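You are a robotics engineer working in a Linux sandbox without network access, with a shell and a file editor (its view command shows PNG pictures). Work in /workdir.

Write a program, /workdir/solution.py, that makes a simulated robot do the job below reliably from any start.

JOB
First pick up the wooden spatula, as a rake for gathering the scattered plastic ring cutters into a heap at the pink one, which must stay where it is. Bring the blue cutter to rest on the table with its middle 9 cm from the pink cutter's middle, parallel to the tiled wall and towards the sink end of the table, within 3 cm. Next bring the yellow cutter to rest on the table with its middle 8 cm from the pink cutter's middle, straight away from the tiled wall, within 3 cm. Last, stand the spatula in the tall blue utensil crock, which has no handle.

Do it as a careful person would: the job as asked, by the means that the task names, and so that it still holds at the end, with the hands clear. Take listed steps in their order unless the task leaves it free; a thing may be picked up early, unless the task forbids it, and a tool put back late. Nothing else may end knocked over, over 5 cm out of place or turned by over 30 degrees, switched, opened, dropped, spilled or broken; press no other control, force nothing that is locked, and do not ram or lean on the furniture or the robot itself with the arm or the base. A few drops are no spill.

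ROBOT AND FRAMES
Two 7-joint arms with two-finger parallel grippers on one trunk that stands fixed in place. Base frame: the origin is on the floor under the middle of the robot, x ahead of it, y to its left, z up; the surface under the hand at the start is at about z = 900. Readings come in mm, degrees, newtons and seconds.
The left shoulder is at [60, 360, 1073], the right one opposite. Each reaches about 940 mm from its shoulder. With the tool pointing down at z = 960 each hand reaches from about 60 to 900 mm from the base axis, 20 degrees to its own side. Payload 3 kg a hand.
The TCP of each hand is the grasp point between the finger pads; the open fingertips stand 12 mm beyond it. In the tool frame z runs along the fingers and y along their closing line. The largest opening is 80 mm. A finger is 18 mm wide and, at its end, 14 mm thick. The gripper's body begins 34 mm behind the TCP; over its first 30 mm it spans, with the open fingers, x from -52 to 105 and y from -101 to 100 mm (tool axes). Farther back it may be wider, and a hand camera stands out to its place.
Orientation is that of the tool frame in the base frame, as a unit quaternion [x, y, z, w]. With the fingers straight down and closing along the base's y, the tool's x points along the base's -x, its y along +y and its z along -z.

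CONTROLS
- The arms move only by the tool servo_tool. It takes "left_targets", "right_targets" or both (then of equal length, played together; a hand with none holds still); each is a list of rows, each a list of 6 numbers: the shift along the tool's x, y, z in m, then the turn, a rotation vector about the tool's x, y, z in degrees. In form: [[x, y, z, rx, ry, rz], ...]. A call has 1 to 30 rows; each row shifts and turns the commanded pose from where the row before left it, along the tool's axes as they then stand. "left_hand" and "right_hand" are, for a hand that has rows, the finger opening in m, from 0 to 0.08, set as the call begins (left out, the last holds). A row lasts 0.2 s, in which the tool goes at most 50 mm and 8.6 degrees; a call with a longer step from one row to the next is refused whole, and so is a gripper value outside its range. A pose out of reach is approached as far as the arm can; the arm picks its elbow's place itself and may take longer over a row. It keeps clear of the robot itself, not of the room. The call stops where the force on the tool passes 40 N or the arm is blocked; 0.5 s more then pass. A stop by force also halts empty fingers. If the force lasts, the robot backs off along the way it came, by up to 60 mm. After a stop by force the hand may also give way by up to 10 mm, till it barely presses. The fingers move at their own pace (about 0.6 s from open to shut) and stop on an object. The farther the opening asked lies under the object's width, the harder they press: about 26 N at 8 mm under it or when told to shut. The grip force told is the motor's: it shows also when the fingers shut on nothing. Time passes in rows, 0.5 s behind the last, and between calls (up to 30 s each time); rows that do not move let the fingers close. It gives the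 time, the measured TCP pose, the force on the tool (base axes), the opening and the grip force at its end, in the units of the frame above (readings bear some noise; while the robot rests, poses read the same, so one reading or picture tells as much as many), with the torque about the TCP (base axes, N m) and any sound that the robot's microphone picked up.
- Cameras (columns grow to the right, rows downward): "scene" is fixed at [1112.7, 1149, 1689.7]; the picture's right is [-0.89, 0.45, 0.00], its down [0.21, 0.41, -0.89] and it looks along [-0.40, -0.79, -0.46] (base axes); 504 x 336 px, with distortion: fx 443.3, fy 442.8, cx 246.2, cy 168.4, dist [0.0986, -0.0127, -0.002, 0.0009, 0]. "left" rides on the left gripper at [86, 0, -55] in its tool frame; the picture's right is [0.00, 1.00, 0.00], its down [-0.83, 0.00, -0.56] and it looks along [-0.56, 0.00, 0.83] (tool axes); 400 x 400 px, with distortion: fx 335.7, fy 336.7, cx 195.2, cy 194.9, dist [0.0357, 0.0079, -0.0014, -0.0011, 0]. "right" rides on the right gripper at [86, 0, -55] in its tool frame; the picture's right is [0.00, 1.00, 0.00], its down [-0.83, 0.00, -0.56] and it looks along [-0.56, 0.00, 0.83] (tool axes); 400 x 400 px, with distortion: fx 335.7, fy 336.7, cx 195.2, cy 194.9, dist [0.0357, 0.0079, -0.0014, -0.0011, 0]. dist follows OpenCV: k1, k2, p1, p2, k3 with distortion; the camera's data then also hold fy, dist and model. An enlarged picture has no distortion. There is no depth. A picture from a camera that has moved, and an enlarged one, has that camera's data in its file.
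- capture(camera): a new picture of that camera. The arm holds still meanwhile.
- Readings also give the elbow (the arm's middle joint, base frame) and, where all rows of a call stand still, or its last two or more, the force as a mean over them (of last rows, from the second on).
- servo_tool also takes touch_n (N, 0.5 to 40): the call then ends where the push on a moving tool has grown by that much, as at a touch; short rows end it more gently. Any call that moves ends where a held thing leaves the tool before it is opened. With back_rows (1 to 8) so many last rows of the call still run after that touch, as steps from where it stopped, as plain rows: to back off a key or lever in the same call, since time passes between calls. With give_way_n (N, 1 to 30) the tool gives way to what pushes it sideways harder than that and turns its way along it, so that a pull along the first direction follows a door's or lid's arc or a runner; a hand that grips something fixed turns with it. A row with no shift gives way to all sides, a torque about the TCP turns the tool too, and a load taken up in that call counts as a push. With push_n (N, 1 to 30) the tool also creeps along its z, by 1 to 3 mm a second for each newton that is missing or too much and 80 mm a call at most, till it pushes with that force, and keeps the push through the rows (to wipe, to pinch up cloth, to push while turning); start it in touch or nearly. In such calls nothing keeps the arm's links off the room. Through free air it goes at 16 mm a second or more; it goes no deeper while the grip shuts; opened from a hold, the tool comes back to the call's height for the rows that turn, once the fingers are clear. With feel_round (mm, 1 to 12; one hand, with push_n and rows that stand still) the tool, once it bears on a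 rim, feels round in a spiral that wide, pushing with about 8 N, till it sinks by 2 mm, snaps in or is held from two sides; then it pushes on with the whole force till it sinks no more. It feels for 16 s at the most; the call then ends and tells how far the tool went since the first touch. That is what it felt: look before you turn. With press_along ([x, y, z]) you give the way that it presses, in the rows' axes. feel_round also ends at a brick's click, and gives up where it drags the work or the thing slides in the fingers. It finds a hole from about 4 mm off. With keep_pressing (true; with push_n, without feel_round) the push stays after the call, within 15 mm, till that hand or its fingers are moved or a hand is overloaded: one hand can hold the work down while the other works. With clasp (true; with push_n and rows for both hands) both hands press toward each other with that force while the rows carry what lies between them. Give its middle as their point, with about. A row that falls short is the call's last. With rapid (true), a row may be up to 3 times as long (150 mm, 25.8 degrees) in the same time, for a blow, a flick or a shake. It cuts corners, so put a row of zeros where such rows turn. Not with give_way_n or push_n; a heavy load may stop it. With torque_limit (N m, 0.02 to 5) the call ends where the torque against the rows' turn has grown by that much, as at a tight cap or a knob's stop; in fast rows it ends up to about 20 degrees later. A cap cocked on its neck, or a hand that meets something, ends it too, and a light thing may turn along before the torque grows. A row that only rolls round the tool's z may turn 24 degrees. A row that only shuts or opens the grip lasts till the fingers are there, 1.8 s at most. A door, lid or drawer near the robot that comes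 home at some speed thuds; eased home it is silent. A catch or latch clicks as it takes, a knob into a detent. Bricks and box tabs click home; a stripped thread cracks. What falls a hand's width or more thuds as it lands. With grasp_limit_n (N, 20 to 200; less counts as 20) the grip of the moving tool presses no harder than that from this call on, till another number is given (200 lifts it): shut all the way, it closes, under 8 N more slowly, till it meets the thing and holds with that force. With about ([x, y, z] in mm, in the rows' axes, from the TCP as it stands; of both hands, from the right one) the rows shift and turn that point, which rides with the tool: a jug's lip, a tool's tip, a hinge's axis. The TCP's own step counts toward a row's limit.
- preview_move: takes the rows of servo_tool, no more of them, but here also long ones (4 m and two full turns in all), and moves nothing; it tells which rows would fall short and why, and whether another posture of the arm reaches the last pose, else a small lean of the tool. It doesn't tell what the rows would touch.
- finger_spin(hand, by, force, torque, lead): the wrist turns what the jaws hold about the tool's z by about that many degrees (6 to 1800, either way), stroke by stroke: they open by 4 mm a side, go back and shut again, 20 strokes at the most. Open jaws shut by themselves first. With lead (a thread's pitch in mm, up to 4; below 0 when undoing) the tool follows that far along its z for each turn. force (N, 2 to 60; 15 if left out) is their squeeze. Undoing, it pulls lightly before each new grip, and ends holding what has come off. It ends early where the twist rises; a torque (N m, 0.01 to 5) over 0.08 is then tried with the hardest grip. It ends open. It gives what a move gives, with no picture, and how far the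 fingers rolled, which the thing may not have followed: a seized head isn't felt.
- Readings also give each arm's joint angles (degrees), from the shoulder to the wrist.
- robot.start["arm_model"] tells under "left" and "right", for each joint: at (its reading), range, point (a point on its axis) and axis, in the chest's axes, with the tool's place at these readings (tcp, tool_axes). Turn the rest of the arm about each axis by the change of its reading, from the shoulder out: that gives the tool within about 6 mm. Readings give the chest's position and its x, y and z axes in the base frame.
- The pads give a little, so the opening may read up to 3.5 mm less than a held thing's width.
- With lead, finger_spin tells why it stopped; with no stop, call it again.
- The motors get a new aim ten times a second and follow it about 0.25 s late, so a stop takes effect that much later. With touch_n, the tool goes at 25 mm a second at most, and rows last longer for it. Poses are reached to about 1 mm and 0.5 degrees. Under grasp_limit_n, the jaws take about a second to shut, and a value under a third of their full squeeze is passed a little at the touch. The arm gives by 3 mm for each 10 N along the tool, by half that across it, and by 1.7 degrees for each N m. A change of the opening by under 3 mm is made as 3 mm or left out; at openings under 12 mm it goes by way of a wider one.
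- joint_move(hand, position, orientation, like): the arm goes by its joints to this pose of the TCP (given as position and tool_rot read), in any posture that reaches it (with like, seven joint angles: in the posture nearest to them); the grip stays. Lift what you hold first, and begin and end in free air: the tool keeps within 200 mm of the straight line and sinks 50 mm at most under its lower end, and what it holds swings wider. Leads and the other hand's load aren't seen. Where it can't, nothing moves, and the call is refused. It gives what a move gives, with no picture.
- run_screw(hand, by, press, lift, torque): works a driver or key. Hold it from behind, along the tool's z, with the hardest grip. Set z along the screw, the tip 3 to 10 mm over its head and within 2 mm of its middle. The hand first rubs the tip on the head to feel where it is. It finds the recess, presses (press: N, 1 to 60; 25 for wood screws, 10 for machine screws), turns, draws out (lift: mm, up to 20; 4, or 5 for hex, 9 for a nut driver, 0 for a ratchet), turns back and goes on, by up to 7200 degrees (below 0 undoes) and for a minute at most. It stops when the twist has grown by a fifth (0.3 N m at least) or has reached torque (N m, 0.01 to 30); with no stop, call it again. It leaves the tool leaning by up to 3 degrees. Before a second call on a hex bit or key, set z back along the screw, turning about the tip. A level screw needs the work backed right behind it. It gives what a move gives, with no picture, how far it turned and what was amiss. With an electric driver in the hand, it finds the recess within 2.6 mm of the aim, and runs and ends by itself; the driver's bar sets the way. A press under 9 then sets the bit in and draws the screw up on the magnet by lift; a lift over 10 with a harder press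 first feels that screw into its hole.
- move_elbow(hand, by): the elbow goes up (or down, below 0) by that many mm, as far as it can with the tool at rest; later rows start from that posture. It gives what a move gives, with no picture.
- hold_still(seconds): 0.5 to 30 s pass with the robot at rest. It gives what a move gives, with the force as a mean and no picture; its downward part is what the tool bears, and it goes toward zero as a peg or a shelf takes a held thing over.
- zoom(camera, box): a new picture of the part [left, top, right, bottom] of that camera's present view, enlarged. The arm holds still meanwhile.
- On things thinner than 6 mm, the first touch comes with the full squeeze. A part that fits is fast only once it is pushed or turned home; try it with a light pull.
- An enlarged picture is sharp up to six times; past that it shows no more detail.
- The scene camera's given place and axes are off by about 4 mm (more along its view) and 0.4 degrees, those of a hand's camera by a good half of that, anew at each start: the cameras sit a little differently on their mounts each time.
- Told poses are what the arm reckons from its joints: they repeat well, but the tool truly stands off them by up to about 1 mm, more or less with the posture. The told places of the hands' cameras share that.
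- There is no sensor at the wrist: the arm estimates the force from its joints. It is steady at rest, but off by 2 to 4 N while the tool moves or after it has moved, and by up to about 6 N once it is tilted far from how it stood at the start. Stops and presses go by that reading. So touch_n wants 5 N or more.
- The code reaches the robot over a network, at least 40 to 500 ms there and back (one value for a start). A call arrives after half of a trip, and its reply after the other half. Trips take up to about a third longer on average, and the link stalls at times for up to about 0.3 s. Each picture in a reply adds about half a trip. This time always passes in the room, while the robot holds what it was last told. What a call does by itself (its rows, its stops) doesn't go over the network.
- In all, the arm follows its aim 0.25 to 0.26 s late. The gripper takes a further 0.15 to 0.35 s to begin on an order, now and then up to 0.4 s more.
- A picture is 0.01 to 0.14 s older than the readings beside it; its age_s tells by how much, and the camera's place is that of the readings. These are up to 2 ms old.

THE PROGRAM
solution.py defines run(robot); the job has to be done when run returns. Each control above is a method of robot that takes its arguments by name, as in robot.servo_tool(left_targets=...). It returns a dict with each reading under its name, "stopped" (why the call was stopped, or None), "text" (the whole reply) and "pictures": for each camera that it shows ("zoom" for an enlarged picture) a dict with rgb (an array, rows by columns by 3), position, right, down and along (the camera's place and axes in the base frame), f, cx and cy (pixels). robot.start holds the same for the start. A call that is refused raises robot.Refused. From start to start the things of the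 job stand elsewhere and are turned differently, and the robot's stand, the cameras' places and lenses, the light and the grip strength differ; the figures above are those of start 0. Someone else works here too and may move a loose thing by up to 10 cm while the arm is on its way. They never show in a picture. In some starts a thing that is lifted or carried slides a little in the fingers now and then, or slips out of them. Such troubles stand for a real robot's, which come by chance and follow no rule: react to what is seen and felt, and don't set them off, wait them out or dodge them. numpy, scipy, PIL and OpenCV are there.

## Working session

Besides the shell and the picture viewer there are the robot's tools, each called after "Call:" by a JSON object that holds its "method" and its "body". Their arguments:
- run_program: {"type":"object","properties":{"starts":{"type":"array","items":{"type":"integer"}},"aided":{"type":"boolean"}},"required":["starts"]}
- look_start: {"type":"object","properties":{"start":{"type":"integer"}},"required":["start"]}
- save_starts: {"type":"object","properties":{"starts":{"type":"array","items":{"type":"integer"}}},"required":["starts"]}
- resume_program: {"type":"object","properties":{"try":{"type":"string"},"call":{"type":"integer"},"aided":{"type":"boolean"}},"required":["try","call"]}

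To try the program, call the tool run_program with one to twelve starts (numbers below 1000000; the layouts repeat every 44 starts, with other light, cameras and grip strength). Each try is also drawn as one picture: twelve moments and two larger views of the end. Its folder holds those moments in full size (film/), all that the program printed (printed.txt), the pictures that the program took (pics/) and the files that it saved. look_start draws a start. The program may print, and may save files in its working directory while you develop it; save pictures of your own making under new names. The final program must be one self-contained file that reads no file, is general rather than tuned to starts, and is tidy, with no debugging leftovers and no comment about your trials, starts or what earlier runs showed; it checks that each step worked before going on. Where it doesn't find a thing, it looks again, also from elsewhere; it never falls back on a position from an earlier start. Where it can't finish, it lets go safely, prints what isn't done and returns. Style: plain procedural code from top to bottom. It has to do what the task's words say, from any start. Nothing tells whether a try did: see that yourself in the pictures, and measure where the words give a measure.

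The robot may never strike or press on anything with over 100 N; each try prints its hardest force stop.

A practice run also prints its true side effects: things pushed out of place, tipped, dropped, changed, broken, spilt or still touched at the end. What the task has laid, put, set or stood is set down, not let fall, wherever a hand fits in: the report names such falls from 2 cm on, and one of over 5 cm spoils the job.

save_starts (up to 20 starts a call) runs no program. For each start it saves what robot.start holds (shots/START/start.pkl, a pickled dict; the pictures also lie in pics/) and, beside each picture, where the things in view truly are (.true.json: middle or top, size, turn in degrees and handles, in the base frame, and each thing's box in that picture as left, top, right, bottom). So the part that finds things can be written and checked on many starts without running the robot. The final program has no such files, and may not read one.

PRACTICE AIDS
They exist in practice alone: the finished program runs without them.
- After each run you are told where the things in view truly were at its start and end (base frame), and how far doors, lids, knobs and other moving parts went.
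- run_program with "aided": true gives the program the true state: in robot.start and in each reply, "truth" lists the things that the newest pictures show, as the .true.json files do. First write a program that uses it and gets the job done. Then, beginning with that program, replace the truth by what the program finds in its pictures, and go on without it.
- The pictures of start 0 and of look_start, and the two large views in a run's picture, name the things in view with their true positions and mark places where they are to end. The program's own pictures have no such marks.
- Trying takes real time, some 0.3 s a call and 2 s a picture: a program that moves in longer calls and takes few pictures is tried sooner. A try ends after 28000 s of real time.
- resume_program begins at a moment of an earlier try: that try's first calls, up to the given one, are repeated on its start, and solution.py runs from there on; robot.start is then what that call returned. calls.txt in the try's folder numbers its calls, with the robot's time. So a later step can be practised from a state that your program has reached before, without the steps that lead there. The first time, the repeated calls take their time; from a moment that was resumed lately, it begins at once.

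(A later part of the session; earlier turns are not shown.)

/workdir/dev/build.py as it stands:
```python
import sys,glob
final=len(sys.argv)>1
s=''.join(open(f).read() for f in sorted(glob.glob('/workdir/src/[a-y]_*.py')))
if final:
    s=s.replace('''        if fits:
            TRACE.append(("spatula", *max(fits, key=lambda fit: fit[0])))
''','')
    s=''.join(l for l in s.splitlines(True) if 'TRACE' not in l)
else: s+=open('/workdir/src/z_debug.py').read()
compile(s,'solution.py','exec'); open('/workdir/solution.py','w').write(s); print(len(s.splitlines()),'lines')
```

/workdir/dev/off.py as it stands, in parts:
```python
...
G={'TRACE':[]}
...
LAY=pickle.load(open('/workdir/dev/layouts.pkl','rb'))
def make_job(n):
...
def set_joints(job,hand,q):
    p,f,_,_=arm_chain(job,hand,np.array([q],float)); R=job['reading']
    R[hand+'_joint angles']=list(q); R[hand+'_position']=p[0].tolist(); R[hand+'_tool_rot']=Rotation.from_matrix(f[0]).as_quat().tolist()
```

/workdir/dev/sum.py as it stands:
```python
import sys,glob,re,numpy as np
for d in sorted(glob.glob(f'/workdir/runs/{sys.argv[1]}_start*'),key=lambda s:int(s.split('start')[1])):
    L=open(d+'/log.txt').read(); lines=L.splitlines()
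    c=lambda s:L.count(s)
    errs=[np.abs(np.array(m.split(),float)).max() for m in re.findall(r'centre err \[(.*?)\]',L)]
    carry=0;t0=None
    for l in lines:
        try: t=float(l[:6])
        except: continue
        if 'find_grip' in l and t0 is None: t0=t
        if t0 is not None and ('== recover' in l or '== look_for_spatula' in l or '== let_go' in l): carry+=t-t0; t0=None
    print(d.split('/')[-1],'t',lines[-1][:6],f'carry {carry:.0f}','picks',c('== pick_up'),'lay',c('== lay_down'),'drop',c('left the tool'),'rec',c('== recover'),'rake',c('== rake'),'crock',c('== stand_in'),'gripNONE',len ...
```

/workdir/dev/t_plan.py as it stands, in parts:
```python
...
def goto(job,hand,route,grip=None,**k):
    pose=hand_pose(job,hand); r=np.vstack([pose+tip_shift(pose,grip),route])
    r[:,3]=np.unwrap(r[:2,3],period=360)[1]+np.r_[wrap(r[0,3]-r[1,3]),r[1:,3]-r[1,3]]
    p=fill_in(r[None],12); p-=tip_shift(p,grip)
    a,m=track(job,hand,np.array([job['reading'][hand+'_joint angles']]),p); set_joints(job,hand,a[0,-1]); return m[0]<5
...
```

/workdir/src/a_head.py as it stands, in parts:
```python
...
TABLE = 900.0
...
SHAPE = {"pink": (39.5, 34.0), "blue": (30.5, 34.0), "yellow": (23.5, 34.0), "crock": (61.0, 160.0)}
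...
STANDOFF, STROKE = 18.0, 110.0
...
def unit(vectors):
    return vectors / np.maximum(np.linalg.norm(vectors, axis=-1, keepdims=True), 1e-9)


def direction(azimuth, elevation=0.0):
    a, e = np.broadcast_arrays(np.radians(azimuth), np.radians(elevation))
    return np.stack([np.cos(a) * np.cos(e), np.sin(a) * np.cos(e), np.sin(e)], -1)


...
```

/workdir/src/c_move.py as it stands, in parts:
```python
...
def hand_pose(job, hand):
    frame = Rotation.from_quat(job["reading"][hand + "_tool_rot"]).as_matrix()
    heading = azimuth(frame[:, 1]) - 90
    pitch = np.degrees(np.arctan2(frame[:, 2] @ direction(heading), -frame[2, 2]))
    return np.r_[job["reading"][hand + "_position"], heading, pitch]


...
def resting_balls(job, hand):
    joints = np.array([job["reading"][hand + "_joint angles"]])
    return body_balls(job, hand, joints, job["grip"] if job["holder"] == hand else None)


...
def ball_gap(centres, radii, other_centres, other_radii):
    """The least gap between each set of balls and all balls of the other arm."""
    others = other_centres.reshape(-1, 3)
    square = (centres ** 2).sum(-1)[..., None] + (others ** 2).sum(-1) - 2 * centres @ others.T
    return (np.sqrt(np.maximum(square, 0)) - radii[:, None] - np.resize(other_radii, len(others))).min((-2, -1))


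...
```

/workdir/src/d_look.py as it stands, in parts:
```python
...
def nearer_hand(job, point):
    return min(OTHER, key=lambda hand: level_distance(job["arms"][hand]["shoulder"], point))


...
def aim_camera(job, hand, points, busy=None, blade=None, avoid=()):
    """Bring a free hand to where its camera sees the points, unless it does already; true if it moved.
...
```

```bash
cd /workdir && cat > dev/t_job.py <<'EOF'
"""kinematic dry run of the whole job with ideal perception"""
import sys,time; sys.path.insert(0,'/workdir/dev')
from t_plan import *
import t_plan
S={}; rng=np.random.default_rng(1)
def fol(job,hand,route,grip=None,step=44.,**k):
    p0=hand_pose(job,hand); ok=goto(job,hand,route,grip); dt=0.7+np.linalg.norm(hand_pose(job,hand)[:3]-p0[:3])/(min(step,44)*5)
    S['t']+=dt; S['carry']+=dt*(job['holder'] is not None); S['fail']+=not ok
    if step==14.0:
        ring=next(iter(job['due'])); d=route[1,:3]-route[0,:3]; L=np.linalg.norm(d)
        job['things'][ring]=job['things'][ring]+unit(d)*(L-STANDOFF)+np.r_[rng.normal(0,L/20,2),0]; S['push']+=1
    return ok
def sw(job,h,q):
    dt=0.8+np.abs(q-job['reading'][h+'_joint angles']).max()/42; S['t']+=dt; S['carry']+=dt*(job['holder'] is not None); S['swing']+=1
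    set_joints(job,h,q)
    g=ball_gap(*resting_balls(job,'left'),*resting_balls(job,'right'))[0]; S['gap']=min(S['gap'],g); return True
G['follow']=fol; G['swing']=sw; G['survey']=lambda j:None; G['watch']=lambda j:True; G['capture']=lambda j,c:None; G['note_things']=lambda j,v:set(SHAPE)
G['set_fingers']=lambda j,h,o:None; G['search']=lambda c,p,*a,**k:p; G['lying_misfit']=lambda *a:np.zeros(1); G['bare']=lambda j,p:np.ones(p.shape[:-1],bool)
def lfs(job):
    if len(job['spatula'])==3: return None
    aim_camera(job,nearer_hand(job,job['spatula']),np.r_[job['spatula'][:2],TABLE]+130*direction(np.arange(0,360,90))); S['pick']+=1; return job['spatula']
G['look_for_spatula']=lfs
def dry(n,jit=0):
    job=make_job(n); L=LAY[n]; S.update(t=0,carry=0,fail=0,push=0,swing=0,pick=0,gap=999)
    job['spatula']=np.array([*L['spat'][:2],L['syaw']+jit*rng.uniform(0,360),0.]); job['near_pink']=False
    set_joints(job,'left',[0,-25,0,100,0,100,0]); set_joints(job,'right',[0,-25,0,100,0,100,0]); t=time.time()
    try: G['work'](job); r='ok'
    except GiveUp as e: r=str(e)
    print(n,r,{k:round(v) for k,v in S.items()},f'{time.time()-t:.0f}s',flush=True)
if __name__=='__main__':
    for n in map(int,sys.argv[1:]): dry(n)
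EOF
(OMP_NUM_THREADS=1 python3 dev/t_job.py 0 1 2 3 4 5 6 7 8 9 > /tmp/a.txt 2>&1 &  OMP_NUM_THREADS=1 python3 dev/t_job.py 10 11 12 13 14 15 16 17 18 19 > /tmp/b.txt 2>&1; wait); cat /tmp/a.txt /tmp/b.txt
```

```text
0 ok {'t': 76, 'carry': 61, 'fail': 0, 'push': 7, 'swing': 12, 'pick': 1, 'gap': 69} 7s
1 ok {'t': 75, 'carry': 60, 'fail': 0, 'push': 8, 'swing': 11, 'pick': 1, 'gap': 23} 5s
2 ok {'t': 70, 'carry': 56, 'fail': 0, 'push': 7, 'swing': 10, 'pick': 1, 'gap': 52} 6s
3 ok {'t': 92, 'carry': 77, 'fail': 0, 'push': 9, 'swing': 13, 'pick': 1, 'gap': 68} 6s
4 ok {'t': 81, 'carry': 64, 'fail': 0, 'push': 7, 'swing': 11, 'pick': 1, 'gap': 46} 5s
5 ok {'t': 79, 'carry': 64, 'fail': 0, 'push': 8, 'swing': 10, 'pick': 1, 'gap': 70} 5s
6 ok {'t': 92, 'carry': 76, 'fail': 0, 'push': 10, 'swing': 13, 'pick': 1, 'gap': 53} 8s
7 ok {'t': 78, 'carry': 62, 'fail': 0, 'push': 8, 'swing': 10, 'pick': 1, 'gap': 59} 5s
8 ok {'t': 155, 'carry': 104, 'fail': 0, 'push': 11, 'swing': 27, 'pick': 4, 'gap': 55} 10s
9 ok {'t': 81, 'carry': 68, 'fail': 0, 'push': 7, 'swing': 12, 'pick': 1, 'gap': 60} 5s
10 ok {'t': 72, 'carry': 58, 'fail': 0, 'push': 8, 'swing': 9, 'pick': 1, 'gap': 40} 7s
11 ok {'t': 86, 'carry': 71, 'fail': 0, 'push': 10, 'swing': 12, 'pick': 1, 'gap': 47} 7s
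12 ok {'t': 77, 'carry': 61, 'fail': 0, 'push': 9, 'swing': 11, 'pick': 1, 'gap': 52} 5s
13 ok {'t': 102, 'carry': 87, 'fail': 0, 'push': 13, 'swing': 14, 'pick': 1, 'gap': 66} 9s
14 ok {'t': 89, 'carry': 74, 'fail': 0, 'push': 12, 'swing': 13, 'pick': 1, 'gap': 64} 8s
15 ok {'t': 78, 'carry': 64, 'fail': 0, 'push': 8, 'swing': 11, 'pick': 1, 'gap': 70} 5s
16 ok {'t': 81, 'carry': 67, 'fail': 0, 'push': 11, 'swing': 11, 'pick': 1, 'gap': 46} 7s
17 ok {'t': 77, 'carry': 61, 'fail': 0, 'push': 8, 'swing': 11, 'pick': 1, 'gap': 49} 5s
18 ok {'t': 91, 'carry': 76, 'fail': 0, 'push': 11, 'swing': 13, 'pick': 1, 'gap': 64} 6s
19 ok {'t': 76, 'carry': 62, 'fail': 0, 'push': 6, 'swing': 12, 'pick': 1, 'gap': 45} 5s
```

```bash
cd /workdir && python3 dev/build.py
```

```text
1364 lines
```

Call:
{"method": "run_program", "body": {"starts": [3,5,7,9,8,10], "aided": true}}

```text
start 3: the program ran to its end; ended at 186 s after 102 calls; force stops 0; side effects: none; picture: runs/017_start3/film.png
truly, at the start (base frame, mm): wooden spatula middle [626.0, 185.0, 906.0], turned 84.0 degrees; round dough cutter middle [443.0, -40.0, 917.0], turned -146.0 degrees; table right end top [834.0, -283.0, 900.0], turned -135.0 degrees; small dough cutter middle [618.0, -287.0, 917.0], turned -131.0 degrees; table front strip top [986.0, 499.0, 900.0], turned -135.0 degrees; utensil crock middle [955.0, 566.0, 980.0], turned -29.0 degrees
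truly, at the end (base frame, mm): wooden spatula middle [921.0, 569.0, 1036.0], turned 1.0 degrees; round dough cutter middle [675.0, -19.0, 917.0], turned -154.0 degrees; table right end top [834.0, -283.0, 900.0], turned -135.0 degrees; small dough cutter middle [687.0, 101.0, 917.0], turned -128.0 degrees; utensil crock middle [955.0, 566.0, 980.0], turned -29.0 degrees
truly, parts that move: pan cupboard door turns from 0 (shut) to 108 (open) degrees: 0 at the start, 0 to 0 on the way, 0 at the end; kettle switch turns from 0 (shut) to 14 (open) degrees: 0 at the start, 0 to 0 on the way, 0 at the end; kettle lid turns from 0 (shut) to 82 (open) degrees: -0 at the start, -0 to -0 on the way, -0 at the end
The spatula stands in the crock.
The pink cutter is 2 mm from its place.
The blue cutter is 6 mm from its place.
The yellow cutter is 5 mm from its place.
clock 185.5

start 5: the program ran to its end; ended at 176 s after 111 calls; force stops 0; side effects: none; picture: runs/017_start5/film.png
truly, at the start (base frame, mm): wooden spatula middle [391.0, 54.0, 906.0], turned 11.0 degrees; round dough cutter middle [386.0, -291.0, 917.0], turned -71.0 degrees; table right end top [840.0, -260.0, 900.0], turned -90.0 degrees; small dough cutter middle [614.0, -317.0, 917.0], turned -78.0 degrees; table front strip top [395.0, 400.0, 900.0], turned -90.0 degrees; utensil crock middle [353.0, 498.0, 980.0], turned 113.0 degrees; large dough cutter middle [554.0, -75.0, 917.0], turned -90.0 degrees
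truly, at the end (base frame, mm): wooden spatula middle [369.0, 469.0, 1036.0], turned 116.0 degrees; round dough cutter middle [554.0, -153.0, 917.0], turned -70.0 degrees; table right end top [840.0, -260.0, 900.0], turned -90.0 degrees; small dough cutter middle [473.0, -86.0, 917.0], turned -76.0 degrees; table front strip top [395.0, 400.0, 900.0], turned -90.0 degrees; utensil crock middle [353.0, 498.0, 980.0], turned 113.0 degrees
truly, parts that move: kettle lid turns from 0 (shut) to 82 (open) degrees: -0 at the start, -0 to -0 on the way, -0 at the end; right table cupboard door turns from 0 (shut) to 108 (open) degrees: 0 at the start, 0 to 0 on the way, 0 at the end
The spatula stands in the crock.
The pink cutter is 2 mm from its place.
The blue cutter is 14 mm from its place.
The yellow cutter is 12 mm from its place.
clock 176.3

start 7: the program ran to its end; ended at 450 s after 283 calls; force stops 0; side effects: none; picture: runs/017_start7/film.png
truly, at the start (base frame, mm): wooden spatula middle [423.0, -17.0, 906.0], turned 79.0 degrees; round dough cutter middle [395.0, -241.0, 917.0], turned 158.0 degrees; table right end top [790.0, -310.0, 900.0], turned -90.0 degrees; small dough cutter middle [522.0, -392.0, 917.0], turned -112.0 degrees; utensil crock middle [292.0, 399.0, 980.0], turned 49.0 degrees; large dough cutter middle [531.0, -190.0, 917.0], turned -90.0 degrees
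truly, at the end (base frame, mm): wooden spatula middle [292.0, 447.0, 1056.0], turned -103.0 degrees; round dough cutter middle [539.0, -273.0, 917.0], turned 153.0 degrees; table right end top [790.0, -310.0, 900.0], turned -90.0 degrees; small dough cutter middle [451.0, -186.0, 917.0], turned -101.0 degrees; utensil crock middle [292.0, 399.0, 980.0], turned 49.0 degrees; large dough cutter middle [532.0, -185.0, 917.0], turned -90.0 degrees; dough round middle [574.0, 296.0, 906.0]; dough scrap middle [552.0, 255.0, 904.0]; dough round middle [584.0, 236.0, 905.0]; dough sheet middle [689.0, 334.0, 904.0]; silicone baking mat middle [750.0, 350.0, 900.0], its own corners [[499.0, 700.0, 900.0], [499.0, 0.0, 900.0], [1002.0, 0.0, 900.0], [1002.0, 700.0, 900.0]], 99% lying open
truly, parts that move: kettle switch turns from 0 (shut) to 14 (open) degrees: 0 at the start, 0 to 0 on the way, 0 at the end; kettle lid turns from 0 (shut) to 82 (open) degrees: -0 at the start, -0 to -0 on the way, -0 at the end
Not finished: the spatula is not to be seen on the counter.
clock 449.1

start 9: the program ran to its end; ended at 202 s after 129 calls; force stops 0; side effects: none; picture: runs/017_start9/film.png
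truly, at the start (base frame, mm): wooden spatula middle [686.0, 206.0, 906.0], turned 25.0 degrees; round dough cutter middle [465.0, -38.0, 917.0], turned -25.0 degrees; table right end top [905.0, -283.0, 900.0], turned -135.0 degrees; small dough cutter middle [589.0, -213.0, 917.0], turned 61.0 degrees; table front strip top [1057.0, 499.0, 900.0], turned -135.0 degrees; utensil crock middle [956.0, 365.0, 980.0], turned 126.0 degrees
truly, at the end (base frame, mm): wooden spatula middle [920.0, 349.0, 1041.0], turned 31.0 degrees; round dough cutter middle [686.0, -79.0, 917.0], turned -42.0 degrees; table right end top [905.0, -283.0, 900.0], turned -135.0 degrees; small dough cutter middle [693.0, 39.0, 917.0], turned 66.0 degrees; table front strip top [1057.0, 499.0, 900.0], turned -135.0 degrees; utensil crock middle [956.0, 365.0, 980.0], turned 126.0 degrees
truly, parts that move: pan cupboard door turns from 0 (shut) to 108 (open) degrees: 0 at the start, 0 to 0 on the way, 0 at the end
The spatula stands in the crock.
The pink cutter is 1 mm from its place.
The blue cutter is 7 mm from its place.
The yellow cutter is 7 mm from its place.
clock 201.9

start 8: the program ran to its end; ended at 241 s after 153 calls; force stops 0; side effects: none; picture: runs/017_start8/film.png
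truly, at the start (base frame, mm): wooden spatula middle [712.0, 159.0, 906.0], turned -50.0 degrees; round dough cutter middle [488.0, -4.0, 917.0], turned 27.0 degrees; table right end top [834.0, -283.0, 900.0], turned -135.0 degrees; small dough cutter middle [670.0, -290.0, 917.0], turned 132.0 degrees; utensil crock middle [833.0, 294.0, 980.0], turned 22.0 degrees; large dough cutter middle [612.0, -62.0, 917.0], turned -135.0 degrees
truly, at the end (base frame, mm): wooden spatula middle [865.0, 285.0, 1036.0], turned 160.0 degrees; round dough cutter middle [550.0, -124.0, 917.0], turned 30.0 degrees; table right end top [834.0, -283.0, 900.0], turned -135.0 degrees; small dough cutter middle [554.0, -6.0, 917.0], turned 151.0 degrees; utensil crock middle [833.0, 294.0, 980.0], turned 22.0 degrees; wall cupboard light button middle [695.0, -624.0, 1436.0], slid to -0.0 (shut 0.0, open 2.0)
truly, parts that move: wall cupboard light button slides from 0 (shut) to 2 (open) mm: -0 at the start, -0 to -0 on the way, -0 at the end; pan cupboard door turns from 0 (shut) to 108 (open) degrees: 0 at the start, 0 to 0 on the way, 0 at the end; kettle switch turns from 0 (shut) to 14 (open) degrees: 0 at the start, 0 to 0 on the way, 0 at the end; kettle lid turns from 0 (shut) to 82 (open) degrees: -0 at the start, -0 to -0 on the way, -0 at the end
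The spatula stands in the crock.
The pink cutter is 0 mm from its place.
The blue cutter is 4 mm from its place.
The yellow cutter is 3 mm from its place.
clock 240.6

start 10: the program ran to its end; ended at 370 s after 213 calls; force stops 1, the hardest at 40 N; side effects: none; picture: runs/017_start10/film.png
truly, at the start (base frame, mm): wooden spatula middle [705.0, 269.0, 906.0], turned 38.0 degrees; round dough cutter middle [491.0, 105.0, 917.0], turned 49.0 degrees; table right end top [870.0, -247.0, 900.0], turned -135.0 degrees; small dough cutter middle [602.0, -141.0, 917.0], turned -141.0 degrees; table front strip top [1022.0, 534.0, 900.0], turned -135.0 degrees; utensil crock middle [862.0, 472.0, 980.0], turned 23.0 degrees
truly, at the end (base frame, mm): wooden spatula middle [842.0, 430.0, 1051.0], turned 57.0 degrees; round dough cutter middle [744.0, 60.0, 917.0], turned 35.0 degrees; table right end top [870.0, -247.0, 900.0], turned -135.0 degrees; small dough cutter middle [749.0, 182.0, 917.0], turned -145.0 degrees; table front strip top [1022.0, 534.0, 900.0], turned -135.0 degrees; utensil crock middle [862.0, 472.0, 980.0], turned 23.0 degrees
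truly, parts that move: pan cupboard door turns from 0 (shut) to 108 (open) degrees: 0 at the start, 0 to 0 on the way, 0 at the end; kettle lid turns from 0 (shut) to 82 (open) degrees: -0 at the start, -0 to -0 on the way, -0 at the end; kettle switch turns from 0 (shut) to 14 (open) degrees: 0 at the start, 0 to 0 on the way, 0 at the end
The spatula stands in the crock.
The pink cutter is 0 mm from its place.
The blue cutter is 1 mm from its place.
The yellow cutter is 4 mm from its place.
clock 369.6
```

```bash
cd /workdir; python3 dev/sum.py 017
```

```text
017_start3 t  185.5 carry 116 picks 1 lay 0 drop 0 rec 0 rake 14 crock 3 gripNONE 1 planNONE 0 FAIL 1 err [ 4. 10.] 
017_start5 t  176.3 carry 96 picks 2 lay 0 drop 0 rec 0 rake 12 crock 2 gripNONE 0 planNONE 0 FAIL 1 err [3. 9.] 
017_start7 t  449.1 carry 296 picks 4 lay 4 drop 0 rec 0 rake 33 crock 4 gripNONE 13 planNONE 4 FAIL 15 err [3. 8.] 
017_start8 t  240.6 carry 141 picks 3 lay 2 drop 0 rec 0 rake 17 crock 3 gripNONE 0 planNONE 2 FAIL 0 err [3. 5.] 
017_start9 t  201.9 carry 98 picks 3 lay 0 drop 2 rec 1 rake 12 crock 2 gripNONE 0 planNONE 0 FAIL 0 err [ 4. 13.] 
017_start10 t  369.6 carry 178 picks 5 lay 1 drop 3 rec 3 rake 17 crock 2 gripNONE 5 planNONE 3 FAIL 0 err [2. 5.] 
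```

```bash
cd /workdir; ls; ls runs 2>/dev/null | tail -20; wc -l src/*.py; cat dev/tl.py
```

```text
dev
pics
runs
shots
solution.py
src
src_v1
start0
013_start0
013_start15
013_start2
013_start3
013_start4
013_start6
014_start2
015_start15
015_start3
015_start4
015_start5
015_start7
015_start9
016_start0
017_start10
017_start3
017_start5
017_start7
017_start8
017_start9
  114 src/a_head.py
  273 src/b_see.py
  321 src/c_move.py
  209 src/d_look.py
  382 src/e_job.py
   65 src/z_debug.py
 1364 total
import sys,re
# compact timeline: tl.py run t0 t1
d='/workdir/runs/'+sys.argv[1]; t0=float(sys.argv[2]) if len(sys.argv)>2 else 0; t1=float(sys.argv[3]) if len(sys.argv)>3 else 1e9
out=[]
def sq(s): return re.sub(r'\s+',' ',s).replace('[ ','[').replace('.]',']').replace('. ',' ')
for l in open(d+'/log.txt'):
    try: t=float(l[:6])
    except: continue
    if not t0<=t<=t1: continue
    s=sq(l[6:].strip())
    if s.startswith('=='): out.append(f"\n{t:.0f} "+s[3:].split(' pink')[0].strip())
    elif s.startswith('find_grip'): m=re.match(r'find_grip \S+ (\S+) (\[.*?\])',s); out.append(('G' if m[1]=='ok' else 'G!')+m[2])
    elif s.startswith('plan'):
        w=s.split()
        out.append(f"P{w[2][0]}NONE" if 'NONE' in s else f"P{w[2][0]}{float(w[6]):.0f}")
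    elif s.startswith(('follow','swing')):
        w=s.split(); m=re.search(r' to (\[.*?\])',s)
        out.append((w[2][0].upper() if w[0]=='follow' else '~'+w[2][0])+m[1]+('' if w[3]=='ok' else 'DROP' if 'left the tool' in s else 'touch' if 'changed by' in s else 'FORCE' if 'limit' in s else 'FAIL'))
    elif s.startswith('find_spatula') and 'None' not in s: out.append('S'+re.search(r'\[.*?\]',s)[0])
    elif s.startswith('REFUSED'): out.append(s[:60])
print(' '.join(out))
```

```bash
cd /workdir; cat src/a_head.py src/b_see.py
```

```text
"""Rake two ring cutters up to the pink one with the wooden spatula, then stand it in the crock.

One hand works with the spatula while the camera of the other hand watches the blade and the cutters.
Lengths are in mm and angles in degrees.  A hand's pose is (x, y, z, heading, pitch): at pitch 0 the
fingers point down, and a positive pitch tips them towards the heading.  A grip is (reach, slant, roll):
how far the blade's tip is from the finger pads, the angle from the fingers to the spatula (positive
towards the hand's camera), and the turn of the spatula about its own axis.
"""
import cv2
import numpy as np
from scipy.optimize import least_squares
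from scipy.spatial.transform import Rotation

TABLE = 900.0
UP = np.array([0.0, 0.0, 1.0])
OTHER = {"left": "right", "right": "left"}

# Radius and height of the round things.
SHAPE = {"pink": (39.5, 34.0), "blue": (30.5, 34.0), "yellow": (23.5, 34.0), "crock": (61.0, 160.0)}
RINGS = ("pink", "blue", "yellow")

# Hue range and saturation range after white balance.
COLOUR = {
    "pink": (330, 351, 0.33, 0.85),
    "blue": (182, 205, 0.42, 1.0),
    "yellow": (36, 56, 0.58, 1.0),
    "crock": (207, 255, 0.37, 1.0),
    "wood": (24, 41, 0.28, 0.62),
}

# Half width of the spatula against the distance from the tip of its blade.
LENGTH = 297.0
PROFILE = np.array([(0, 10), (5, 28), (45, 28), (59, 19), (71, 9), (77, 6.5), (256, 6.5), (266, 8),
                    (283, 10), (293, 8), (297, 3)])
STATIONS = np.r_[0, 5:80:8, 95:260:20, 270, 283, 293, 297]
OUTLINE = np.array([(s, side * np.interp(s, *PROFILE.T)) for s in STATIONS for side in (1, -1)]
                   + [(0, 0), (2, 19), (2, -19)])

# Balls (x, y, z, radius) that wrap the hand in its own frame, and (station, side, radius) for the spatula.
HAND_BALLS = np.array([(0, side * 27, 0, 11) for side in (1, -1)] + [(0, side * 32, -22, 14) for side in (1, -1)]
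                      + [(0, y, -58, 24) for y in range(-78, 79, 26)] + [(0, y, -76, 33) for y in (-68, -23, 23, 68)]
                      + [(-33, 0, -66, 26), (86, 0, -62, 30), (45, 0, -90, 25),
                         (0, 0, -135, 48), (0, 0, -190, 55), (0, 0, -250, 52)], float)
SPATULA_BALLS = np.array([(station, side, 4) for station in (3, 24, 45) for side in (-24, 0, 24)]
                         + [(station, 0, 10) for station in range(70, 297, 28)] + [(3, 0, 4)], float)
# Balls along the arm: the shares of shoulder, elbow and wrist in each centre, and the radius.
ARM_BALLS = np.array([(1 / 3, 2 / 3, 0, 75), (0, 1, 0, 80), (0, 2 / 3, 1 / 3, 75), (0, 1 / 3, 2 / 3, 85), (0, 0, 1, 75)])
SHOULDER_ROOM = 160.0
CAMERA = np.array([86.0, 0.0, -55.0])
CAMERA_PITCH = 34.0
PADS = 10.0
WRIST_BACK, WRIST_ASIDE, ARM_LENGTH = 207.0, 88.0, 714.0

# Kitchen things stand along the wall, under cupboards: the arms keep to the front strip of the counter.
FREE_DEPTH = 530.0
CLUTTER_TOP, CUPBOARD_BOTTOM = TABLE + 300, TABLE + 500

# Where the left hand goes for a first look round (x, y, heading, pitch); the right hand mirrors it.
SURVEY = ((400, 280, 20, 30), (350, 260, 0, -20), (330, 300, -40, -5), (330, 380, 40, -25), (500, 240, 0, -35))

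BEST_GRIP = np.array([243.0, 50.0, 0.0])
TOUCH = 7.0
SKIM, HOVER = 7.0, 52.0
CARRY = (0, TABLE + 75, TABLE + 205)
STANDOFF, STROKE = 18.0, 110.0
CLOSE_ENOUGH, LEEWAY = 13.0, 19.0
MOST_STEPS = 120

RANDOM = np.random.default_rng(0)


class GiveUp(Exception):
    """The job cannot go on."""


# ---------------------------------------------------------------- geometry

def unit(vectors):
    return vectors / np.maximum(np.linalg.norm(vectors, axis=-1, keepdims=True), 1e-9)


def direction(azimuth, elevation=0.0):
    a, e = np.broadcast_arrays(np.radians(azimuth), np.radians(elevation))
    return np.stack([np.cos(a) * np.cos(e), np.sin(a) * np.cos(e), np.sin(e)], -1)


def azimuth(vectors):
    return np.degrees(np.arctan2(vectors[..., 1], vectors[..., 0]))


def wrap(angle):
    return (angle + 180) % 360 - 180


def level_distance(a, b):
    return np.linalg.norm(a[..., :2] - b[..., :2], axis=-1)


def segment_distance(point, a, b):
    run = b - a
    share = np.clip(((point - a) * run).sum(-1) / np.maximum((run * run).sum(-1), 1e-9), 0, 1)
    return np.linalg.norm(a + share[..., None] * run - point, axis=-1)


def search(cost, start, spread, rounds=10, count=120):
    """Minimise a batched cost by drawing ever closer round the best trials."""
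    mean, cover = np.array(start, float), np.diag(np.square(spread)).astype(float)
    for _ in range(rounds):
        trials = RANDOM.multivariate_normal(mean, cover, count)
        trials[0] = mean
        steps = trials[np.argsort(cost(trials))[:count // 10]] - mean
        mean, cover = mean + steps.mean(0), 0.15 * cover + 0.85 * steps.T @ steps / len(steps)
    return mean


# ---------------------------------------------------------------- pictures

def develop(picture, camera, shift=(0, 0)):
    """The picture with its colours balanced on the dark, neutral counter."""
    image = cv2.GaussianBlur(picture["rgb"].astype(np.float32), (0, 0), 0.7) / 255
    patches = cv2.blur(image, (5, 5))[::4, ::4].reshape(-1, 3)
    low, high = patches.min(1), patches.max(1)
    grey = patches[(low > 0.07) & (high < 0.5) & (low > 0.6 * high)]
    if len(grey) > 100:
        image /= np.median(grey / grey.mean(1, keepdims=True), 0)
    view = {key: np.array(picture[key], float) for key in ("position", "right", "down", "along")}
    view["camera"] = camera
    view["lens"] = np.array([[picture["f"], 0, picture["cx"] + shift[0]],
                             [0, picture.get("fy", picture["f"]), picture["cy"] + shift[1]], [0, 0, 1]])
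    view["dist"] = np.array(picture.get("dist", np.zeros(5)), float)
    view["hsv"] = cv2.cvtColor(image, cv2.COLOR_RGB2HSV)
    view["blobs"] = {}
    return view


def rays(view, pixels):
    flat = cv2.undistortPoints(np.array(pixels, float).reshape(-1, 1, 2), view["lens"], view["dist"])[:, 0]
    return unit(flat[:, :1] * view["right"] + flat[:, 1:] * view["down"] + view["along"])


def on_level(view, pixels, z):
    lines = rays(view, pixels)
    return view["position"] + lines * (z - view["position"][2]) / np.minimum(lines[:, 2:], -0.02)


def project(view, points):
    """The pixels at which points appear, and the mm per pixel there."""
    offset = points - view["position"]
    depth = np.maximum(offset @ view["along"], 1.0)
    flat = np.clip(np.stack([offset @ view["right"], offset @ view["down"]], -1) / depth[..., None], -2, 2)
    square = (flat * flat).sum(-1, keepdims=True)
    flat *= np.maximum(1 + view["dist"][0] * square + view["dist"][1] * square ** 2, 0.8)
    return flat * view["lens"].diagonal()[:2] + view["lens"][:2, 2], depth / view["lens"][0, 0]


def sample(view, image, points):
    """An image's values at a table of points (NaN outside the picture), and the mm per pixel there."""
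    pixels, scale = project(view, points)
    return cv2.remap(image.astype(np.float32), pixels.astype(np.float32), None, cv2.INTER_LINEAR,
                     borderValue=np.nan), scale


def blobs(view, colour):
    """The pixels of each patch of a colour, and everywhere the distance to the edge of the patches."""
    if colour not in view["blobs"]:
        hue, saturation, value = cv2.split(view["hsv"])
        least_hue, most_hue, least_saturation, most_saturation = COLOUR[colour]
        mask = ((hue > least_hue) & (hue < most_hue) & (saturation > least_saturation)
                & (saturation < most_saturation))
        chroma = saturation * value * mask
        mask &= (chroma > 0.07) & (chroma > 0.35 * cv2.dilate(chroma, np.ones((3, 3))))
        count, labels = cv2.connectedComponents(cv2.dilate(mask.astype(np.uint8), np.ones((7, 7))))
        labels *= mask
        sizes = np.bincount(labels.ravel(), minlength=count)
        largest = [label for label in 1 + np.argsort(-sizes[1:])[:4] if sizes[label] >= 25]
        patches = [np.argwhere(labels == label)[:, ::-1] for label in largest]
        solid = np.isin(labels, largest).astype(np.uint8)
        if colour in RINGS:
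            for patch in patches:
                cv2.fillConvexPoly(solid, cv2.convexHull(patch.astype(np.int32)), 1)
        outside, inside = (cv2.distanceTransform(part, cv2.DIST_L2, 3) for part in (1 - solid, solid))
        view["blobs"][colour] = patches, np.minimum(np.where(solid, 0.5 - inside, outside - 0.5), 400)
    return view["blobs"][colour]


def misfit(view, colour, outlines, tolerance):
    """For each outline point: 0 on the edge of a patch of the colour, up to 1 far from it or unseen."""
    pixels, scale = sample(view, blobs(view, colour)[1], outlines)
    error = np.square(pixels * scale / np.hypot(tolerance, scale))
    return np.nan_to_num(error / (1 + error), nan=1.0)


def round_outline(view, name, near):
    """The outline of the coloured part of a round thing that stands near a place, from its foot."""
    radius, height = SHAPE[name]
    towards = azimuth(view["position"] - near)
    spread = np.degrees(np.arccos(min(radius / level_distance(view["position"], near), 1.0)))
    front, back = np.linspace(-spread, spread, 2 + int(spread / 8)), np.linspace(spread, 360 - spread, 14)
    sides = [radius * direction(towards + side) + share * height * UP
             for side in (-spread, spread) for share in np.linspace(0, 1, 2 + int(height / 20))[1:-1]]
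    if name == "crock":
        foot, rim = radius * direction(towards + front) + 4 * UP, radius * direction(towards + front) - 3 * UP
    else:
        foot, rim = radius * direction(towards + front), (radius - 1.5) * direction(towards + back)
    return np.vstack([foot, rim + height * UP, sides])


def find_round(views, name, counter=None):
    """The foot of a cutter or of the crock from the view that shows it best, or None."""
    radius, height = SHAPE[name]
    best, best_merit = None, 0.0
    for view in views:
        for patch in blobs(view, name)[0]:
            spots = on_level(view, patch[::1 + len(patch) // 200], TABLE + height / 2)
            foot = spots.mean(0) - height / 2 * UP
            scale = project(view, foot)[1]
            if (not radius < np.ptp(spots, axis=0).max() < 4 * (radius + height) or np.hypot(*foot[:2]) > 1400
                    or len(patch) * scale ** 2 < 0.4 * radius * height
                    or counter is not None and counter_margin(counter, foot) < -90):
                continue

            def cost(trials):
                return misfit(view, name, outline + np.pad(trials, ((0, 0), (0, 1)))[:, None], tolerance).mean(1)

            for tolerance, spread, rounds in ((radius / 5, radius / 2, 6), (2 + radius / 25, 3.0, 4)):
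                outline = round_outline(view, name, foot) + TABLE * UP
                foot[:2] = search(cost, foot[:2], [spread] * 2, rounds, count=70)
            match = 1 - cost(foot[None, :2])[0]
            TRACE.append((name, foot, match, view))
            if (match - 0.52) / scale > best_merit:
                best, best_merit = foot, (match - 0.52) / scale
    return best


def camera_shifts(views, counter):
    """The pixel shift of each hand's camera that makes its sightings of the round things agree."""
    names, hands = list(SHAPE), list(OTHER)
    sightings = [(view, index, find_round([view], name, counter)) for view in views for index, name in enumerate(names)]
    sightings = [sighting for sighting in sightings if sighting[2] is not None]
    guess = np.zeros((2 + len(names), 2))
    for _, index, foot in sightings:
        guess[2 + index] = foot[:2]

    def errors(values):
        values = values.reshape(-1, 2)
        gaps = [project(view, np.r_[values[2 + index], TABLE])[0] - project(view, foot)[0]
                + values[hands.index(view["camera"])] for view, index, foot in sightings]
        return np.vstack([*gaps, 0.25 * values[:2]]).ravel()

    return dict(zip(hands, least_squares(errors, guess.ravel(), loss="soft_l1").x.reshape(-1, 2)))


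def spatula_outline(tip, axis, across):
    """Outline points for spatulas whose axes point from the handle to the tip."""
    return tip[:, None] - OUTLINE[:, :1] * axis[:, None] + OUTLINE[:, 1:] * across[:, None]


def lying(places):
    """Tip, axis and cross direction of spatulas at (x, y, yaw, tilt) with the lower end on the counter."""
    axis = direction(places[:, 2], places[:, 3])
    middle = np.c_[places[:, :2], TABLE + 6 + LENGTH / 2 * np.abs(axis[:, 2])]
    return middle + LENGTH / 2 * axis, axis, direction(places[:, 2] + 90)


def lying_misfit(view, places, tolerance):
    return misfit(view, "wood", spatula_outline(*lying(places)), tolerance).mean(1)


def find_spatula(views, things):
    """Where the spatula lies, as (x, y, yaw, tilt), and whether the views are enough to be sure of its tilt."""
    def fit(views, start, tolerance, tilt_spread):
        return search(lambda trials: np.mean([lying_misfit(view, trials, tolerance) for view in views], 0)
                      + 0.004 * np.abs(trials[:, 3]), start, [8, 8, 3, tilt_spread], rounds=9)

    found = []
    for view in views:
        fits = []
        for patch in blobs(view, "wood")[0][:2]:
            spots = on_level(view, patch[::1 + len(patch) // 300], TABLE + 6)[:, :2]
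            middle = spots.mean(0)
            line = np.linalg.svd(spots - middle, full_matrices=False)[2][0]
            along = (spots - middle) @ line
            if not 100 < np.ptp(along) < 450 or np.hypot(*middle) > 1200:
                continue
            for shift in (along.max() - LENGTH / 2, along.min() + LENGTH / 2):
                for yaw in (azimuth(line), azimuth(-line)):
                    place = fit([view], [*(middle + shift * line), yaw, 0], 5.0, 4)
                    fits.append((1 - lying_misfit(view, place[None], 3.0)[0], place, view))
        found += [best for best in sorted(fits, key=lambda entry: -entry[0])[:1] if best[0] > 0.58]
    if not found:
        return None, False
    place = max(found, key=lambda entry: entry[0])[1]
    agreeing = [view for _, other, view in found
                if level_distance(place, other) < 80 and abs(wrap(place[2] - other[2])) < 30]
    ends = place[:2] + np.outer((-LENGTH / 2, LENGTH / 2), direction(place[2])[:2])
    if any(segment_distance(foot[:2], *ends) < SHAPE[name][0] + 35 for name, foot in things.items()):
        return fit(agreeing, place, 6.0, 6), len(agreeing) > 1
    return fit(agreeing, place * (1, 1, 1, 0), 6.0, 0), True


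def find_wall(views):
    """The level direction away from the tiled wall, from the straight edges and grout lines in view."""
    starts, ends = [], []
    for view in views:
        grey = cv2.createCLAHE(4.0, (4, 4)).apply(cv2.convertScaleAbs(view["hsv"][..., 2], alpha=240))
        lines = cv2.createLineSegmentDetector().detect(grey)[0]
        lines = np.zeros((1, 4)) if lines is None else lines[:, 0]
        starts.append(rays(view, lines[:, :2]))
        ends.append(rays(view, lines[:, 2:]))
    starts, ends = np.vstack(starts), np.vstack(ends)
    lengths = np.linalg.norm(ends - starts, axis=1)
    starts, ends, lengths = starts[lengths > 0.04], ends[lengths > 0.04], lengths[lengths > 0.04]
    middles, normals = unit(starts + ends), unit(np.cross(starts, ends))
    turns = np.arange(0, 360, 0.5)
    expected = unit(np.cross(middles[:, None], direction(turns)))
    skew = np.degrees(np.linalg.norm(np.cross(expected, normals[:, None]), axis=-1))
    votes = lengths[:, None] * np.exp(-np.square(skew / 1.5))
    square = turns[np.argmax(votes.sum(0).reshape(4, -1).sum(0))]
    choices = square + 90 * np.arange(4)
    tiles = [votes[(middles[:, 2] > -0.5) & (middles @ direction(away) < -0.4), int((away + 90) % 360 * 2)].sum()
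             for away in choices]
    TRACE.append(("wall", square, np.round(tiles, 2)))
    return direction(choices[np.argmax(tiles)])


def find_counter(views, origin, away):
    """The counter's axes, and how far its dark top reaches from a place on it to the end and to the front."""
    sinkward = np.cross(UP, away)
    steps = np.arange(0, 900, 4.0)

    def edge(outward, sideways, offsets):
        points = origin + steps[:, None, None] * outward + offsets[:, None] * sideways
        pale = np.array([sample(view, (view["hsv"][..., 2] > 0.42) & (view["hsv"][..., 1] < 0.3), points)[0]
                         for view in views])
        share = np.nansum(pale, (0, 2)) / np.maximum(np.isfinite(pale).sum((0, 2)), 1)
        rise = np.convolve(share, np.r_[np.ones(8), -np.ones(8)] / 8, "same")
        rise[:10] = 0
        TRACE.append(("edge", rise.max()))
        return steps[np.argmax(rise)] if rise.max() > 0.35 else None

    front = edge(away, sinkward, np.arange(-300, 160, 10.0))
    end = None if front is None else edge(sinkward, away, front - np.arange(30, 300, 10.0))
    return None if end is None else {"origin": origin, "sinkward": sinkward, "away": away, "end": end, "front": front}


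def counter_depth(counter, points):
    return counter["front"] - (points - counter["origin"]) @ counter["away"]


def counter_margin(counter, points):
    """How far points lie inside the free strip of the counter."""
    depth = counter_depth(counter, points)
    to_end = counter["end"] - (points - counter["origin"]) @ counter["sinkward"]
    return np.minimum(np.minimum(depth, FREE_DEPTH - depth), to_end)


def find_grip(view, pose, grip):
    """How the spatula now sits in the fingers of a hand that the view shows, or None.

    What the view shows badly, such as the end of a blade seen edge on, is kept near its old value.
    """
    tip, axis, across = held(pose, grip)
    line = unit(tip - view["position"])
    blind = np.maximum(1 - np.abs([line @ np.cross(axis, across), line @ across, 1]) / 0.35, 0)
    weights = (0.001, 0.001, 0.002) + blind * (0.02, 0.01, 0)

    def errors(trials, tolerance):
        return misfit(view, "wood", spatula_outline(*held(pose, trials)), tolerance)

    def cost(trials, tolerance):
        return errors(trials, tolerance).mean(1) + np.abs(trials - grip) @ weights

    slides, swings = np.meshgrid(np.arange(-60, 61, 6.0), np.arange(-40, 41, 2.0))
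    trials = grip + np.c_[slides.ravel(), swings.ravel(), np.zeros(slides.size)]
    best = search(lambda trials: cost(trials, 4.0), trials[np.argmin(cost(trials, 8.0))], [6, 2, 8], 7, 80)
    match = 1 - errors(best[None], 4.0)[0]
    TRACE.append(("grip", best, match[OUTLINE[:, 0] < 80].mean(), match.mean()))
    return best if match[OUTLINE[:, 0] < 80].mean() > 0.58 and match.mean() > 0.45 else None


def wood_in_crock(view, crock):
    """Whether the view shows a handle that comes out of the crock's mouth."""
    pixels = np.vstack([np.zeros((1, 2)), *blobs(view, "wood")[0]])
    radius, height = SHAPE["crock"]
    in_mouth = level_distance(on_level(view, pixels, TABLE + height), crock) < radius - 8
    return in_mouth.sum() * project(view, crock + height * UP)[1] ** 2 > 80
```

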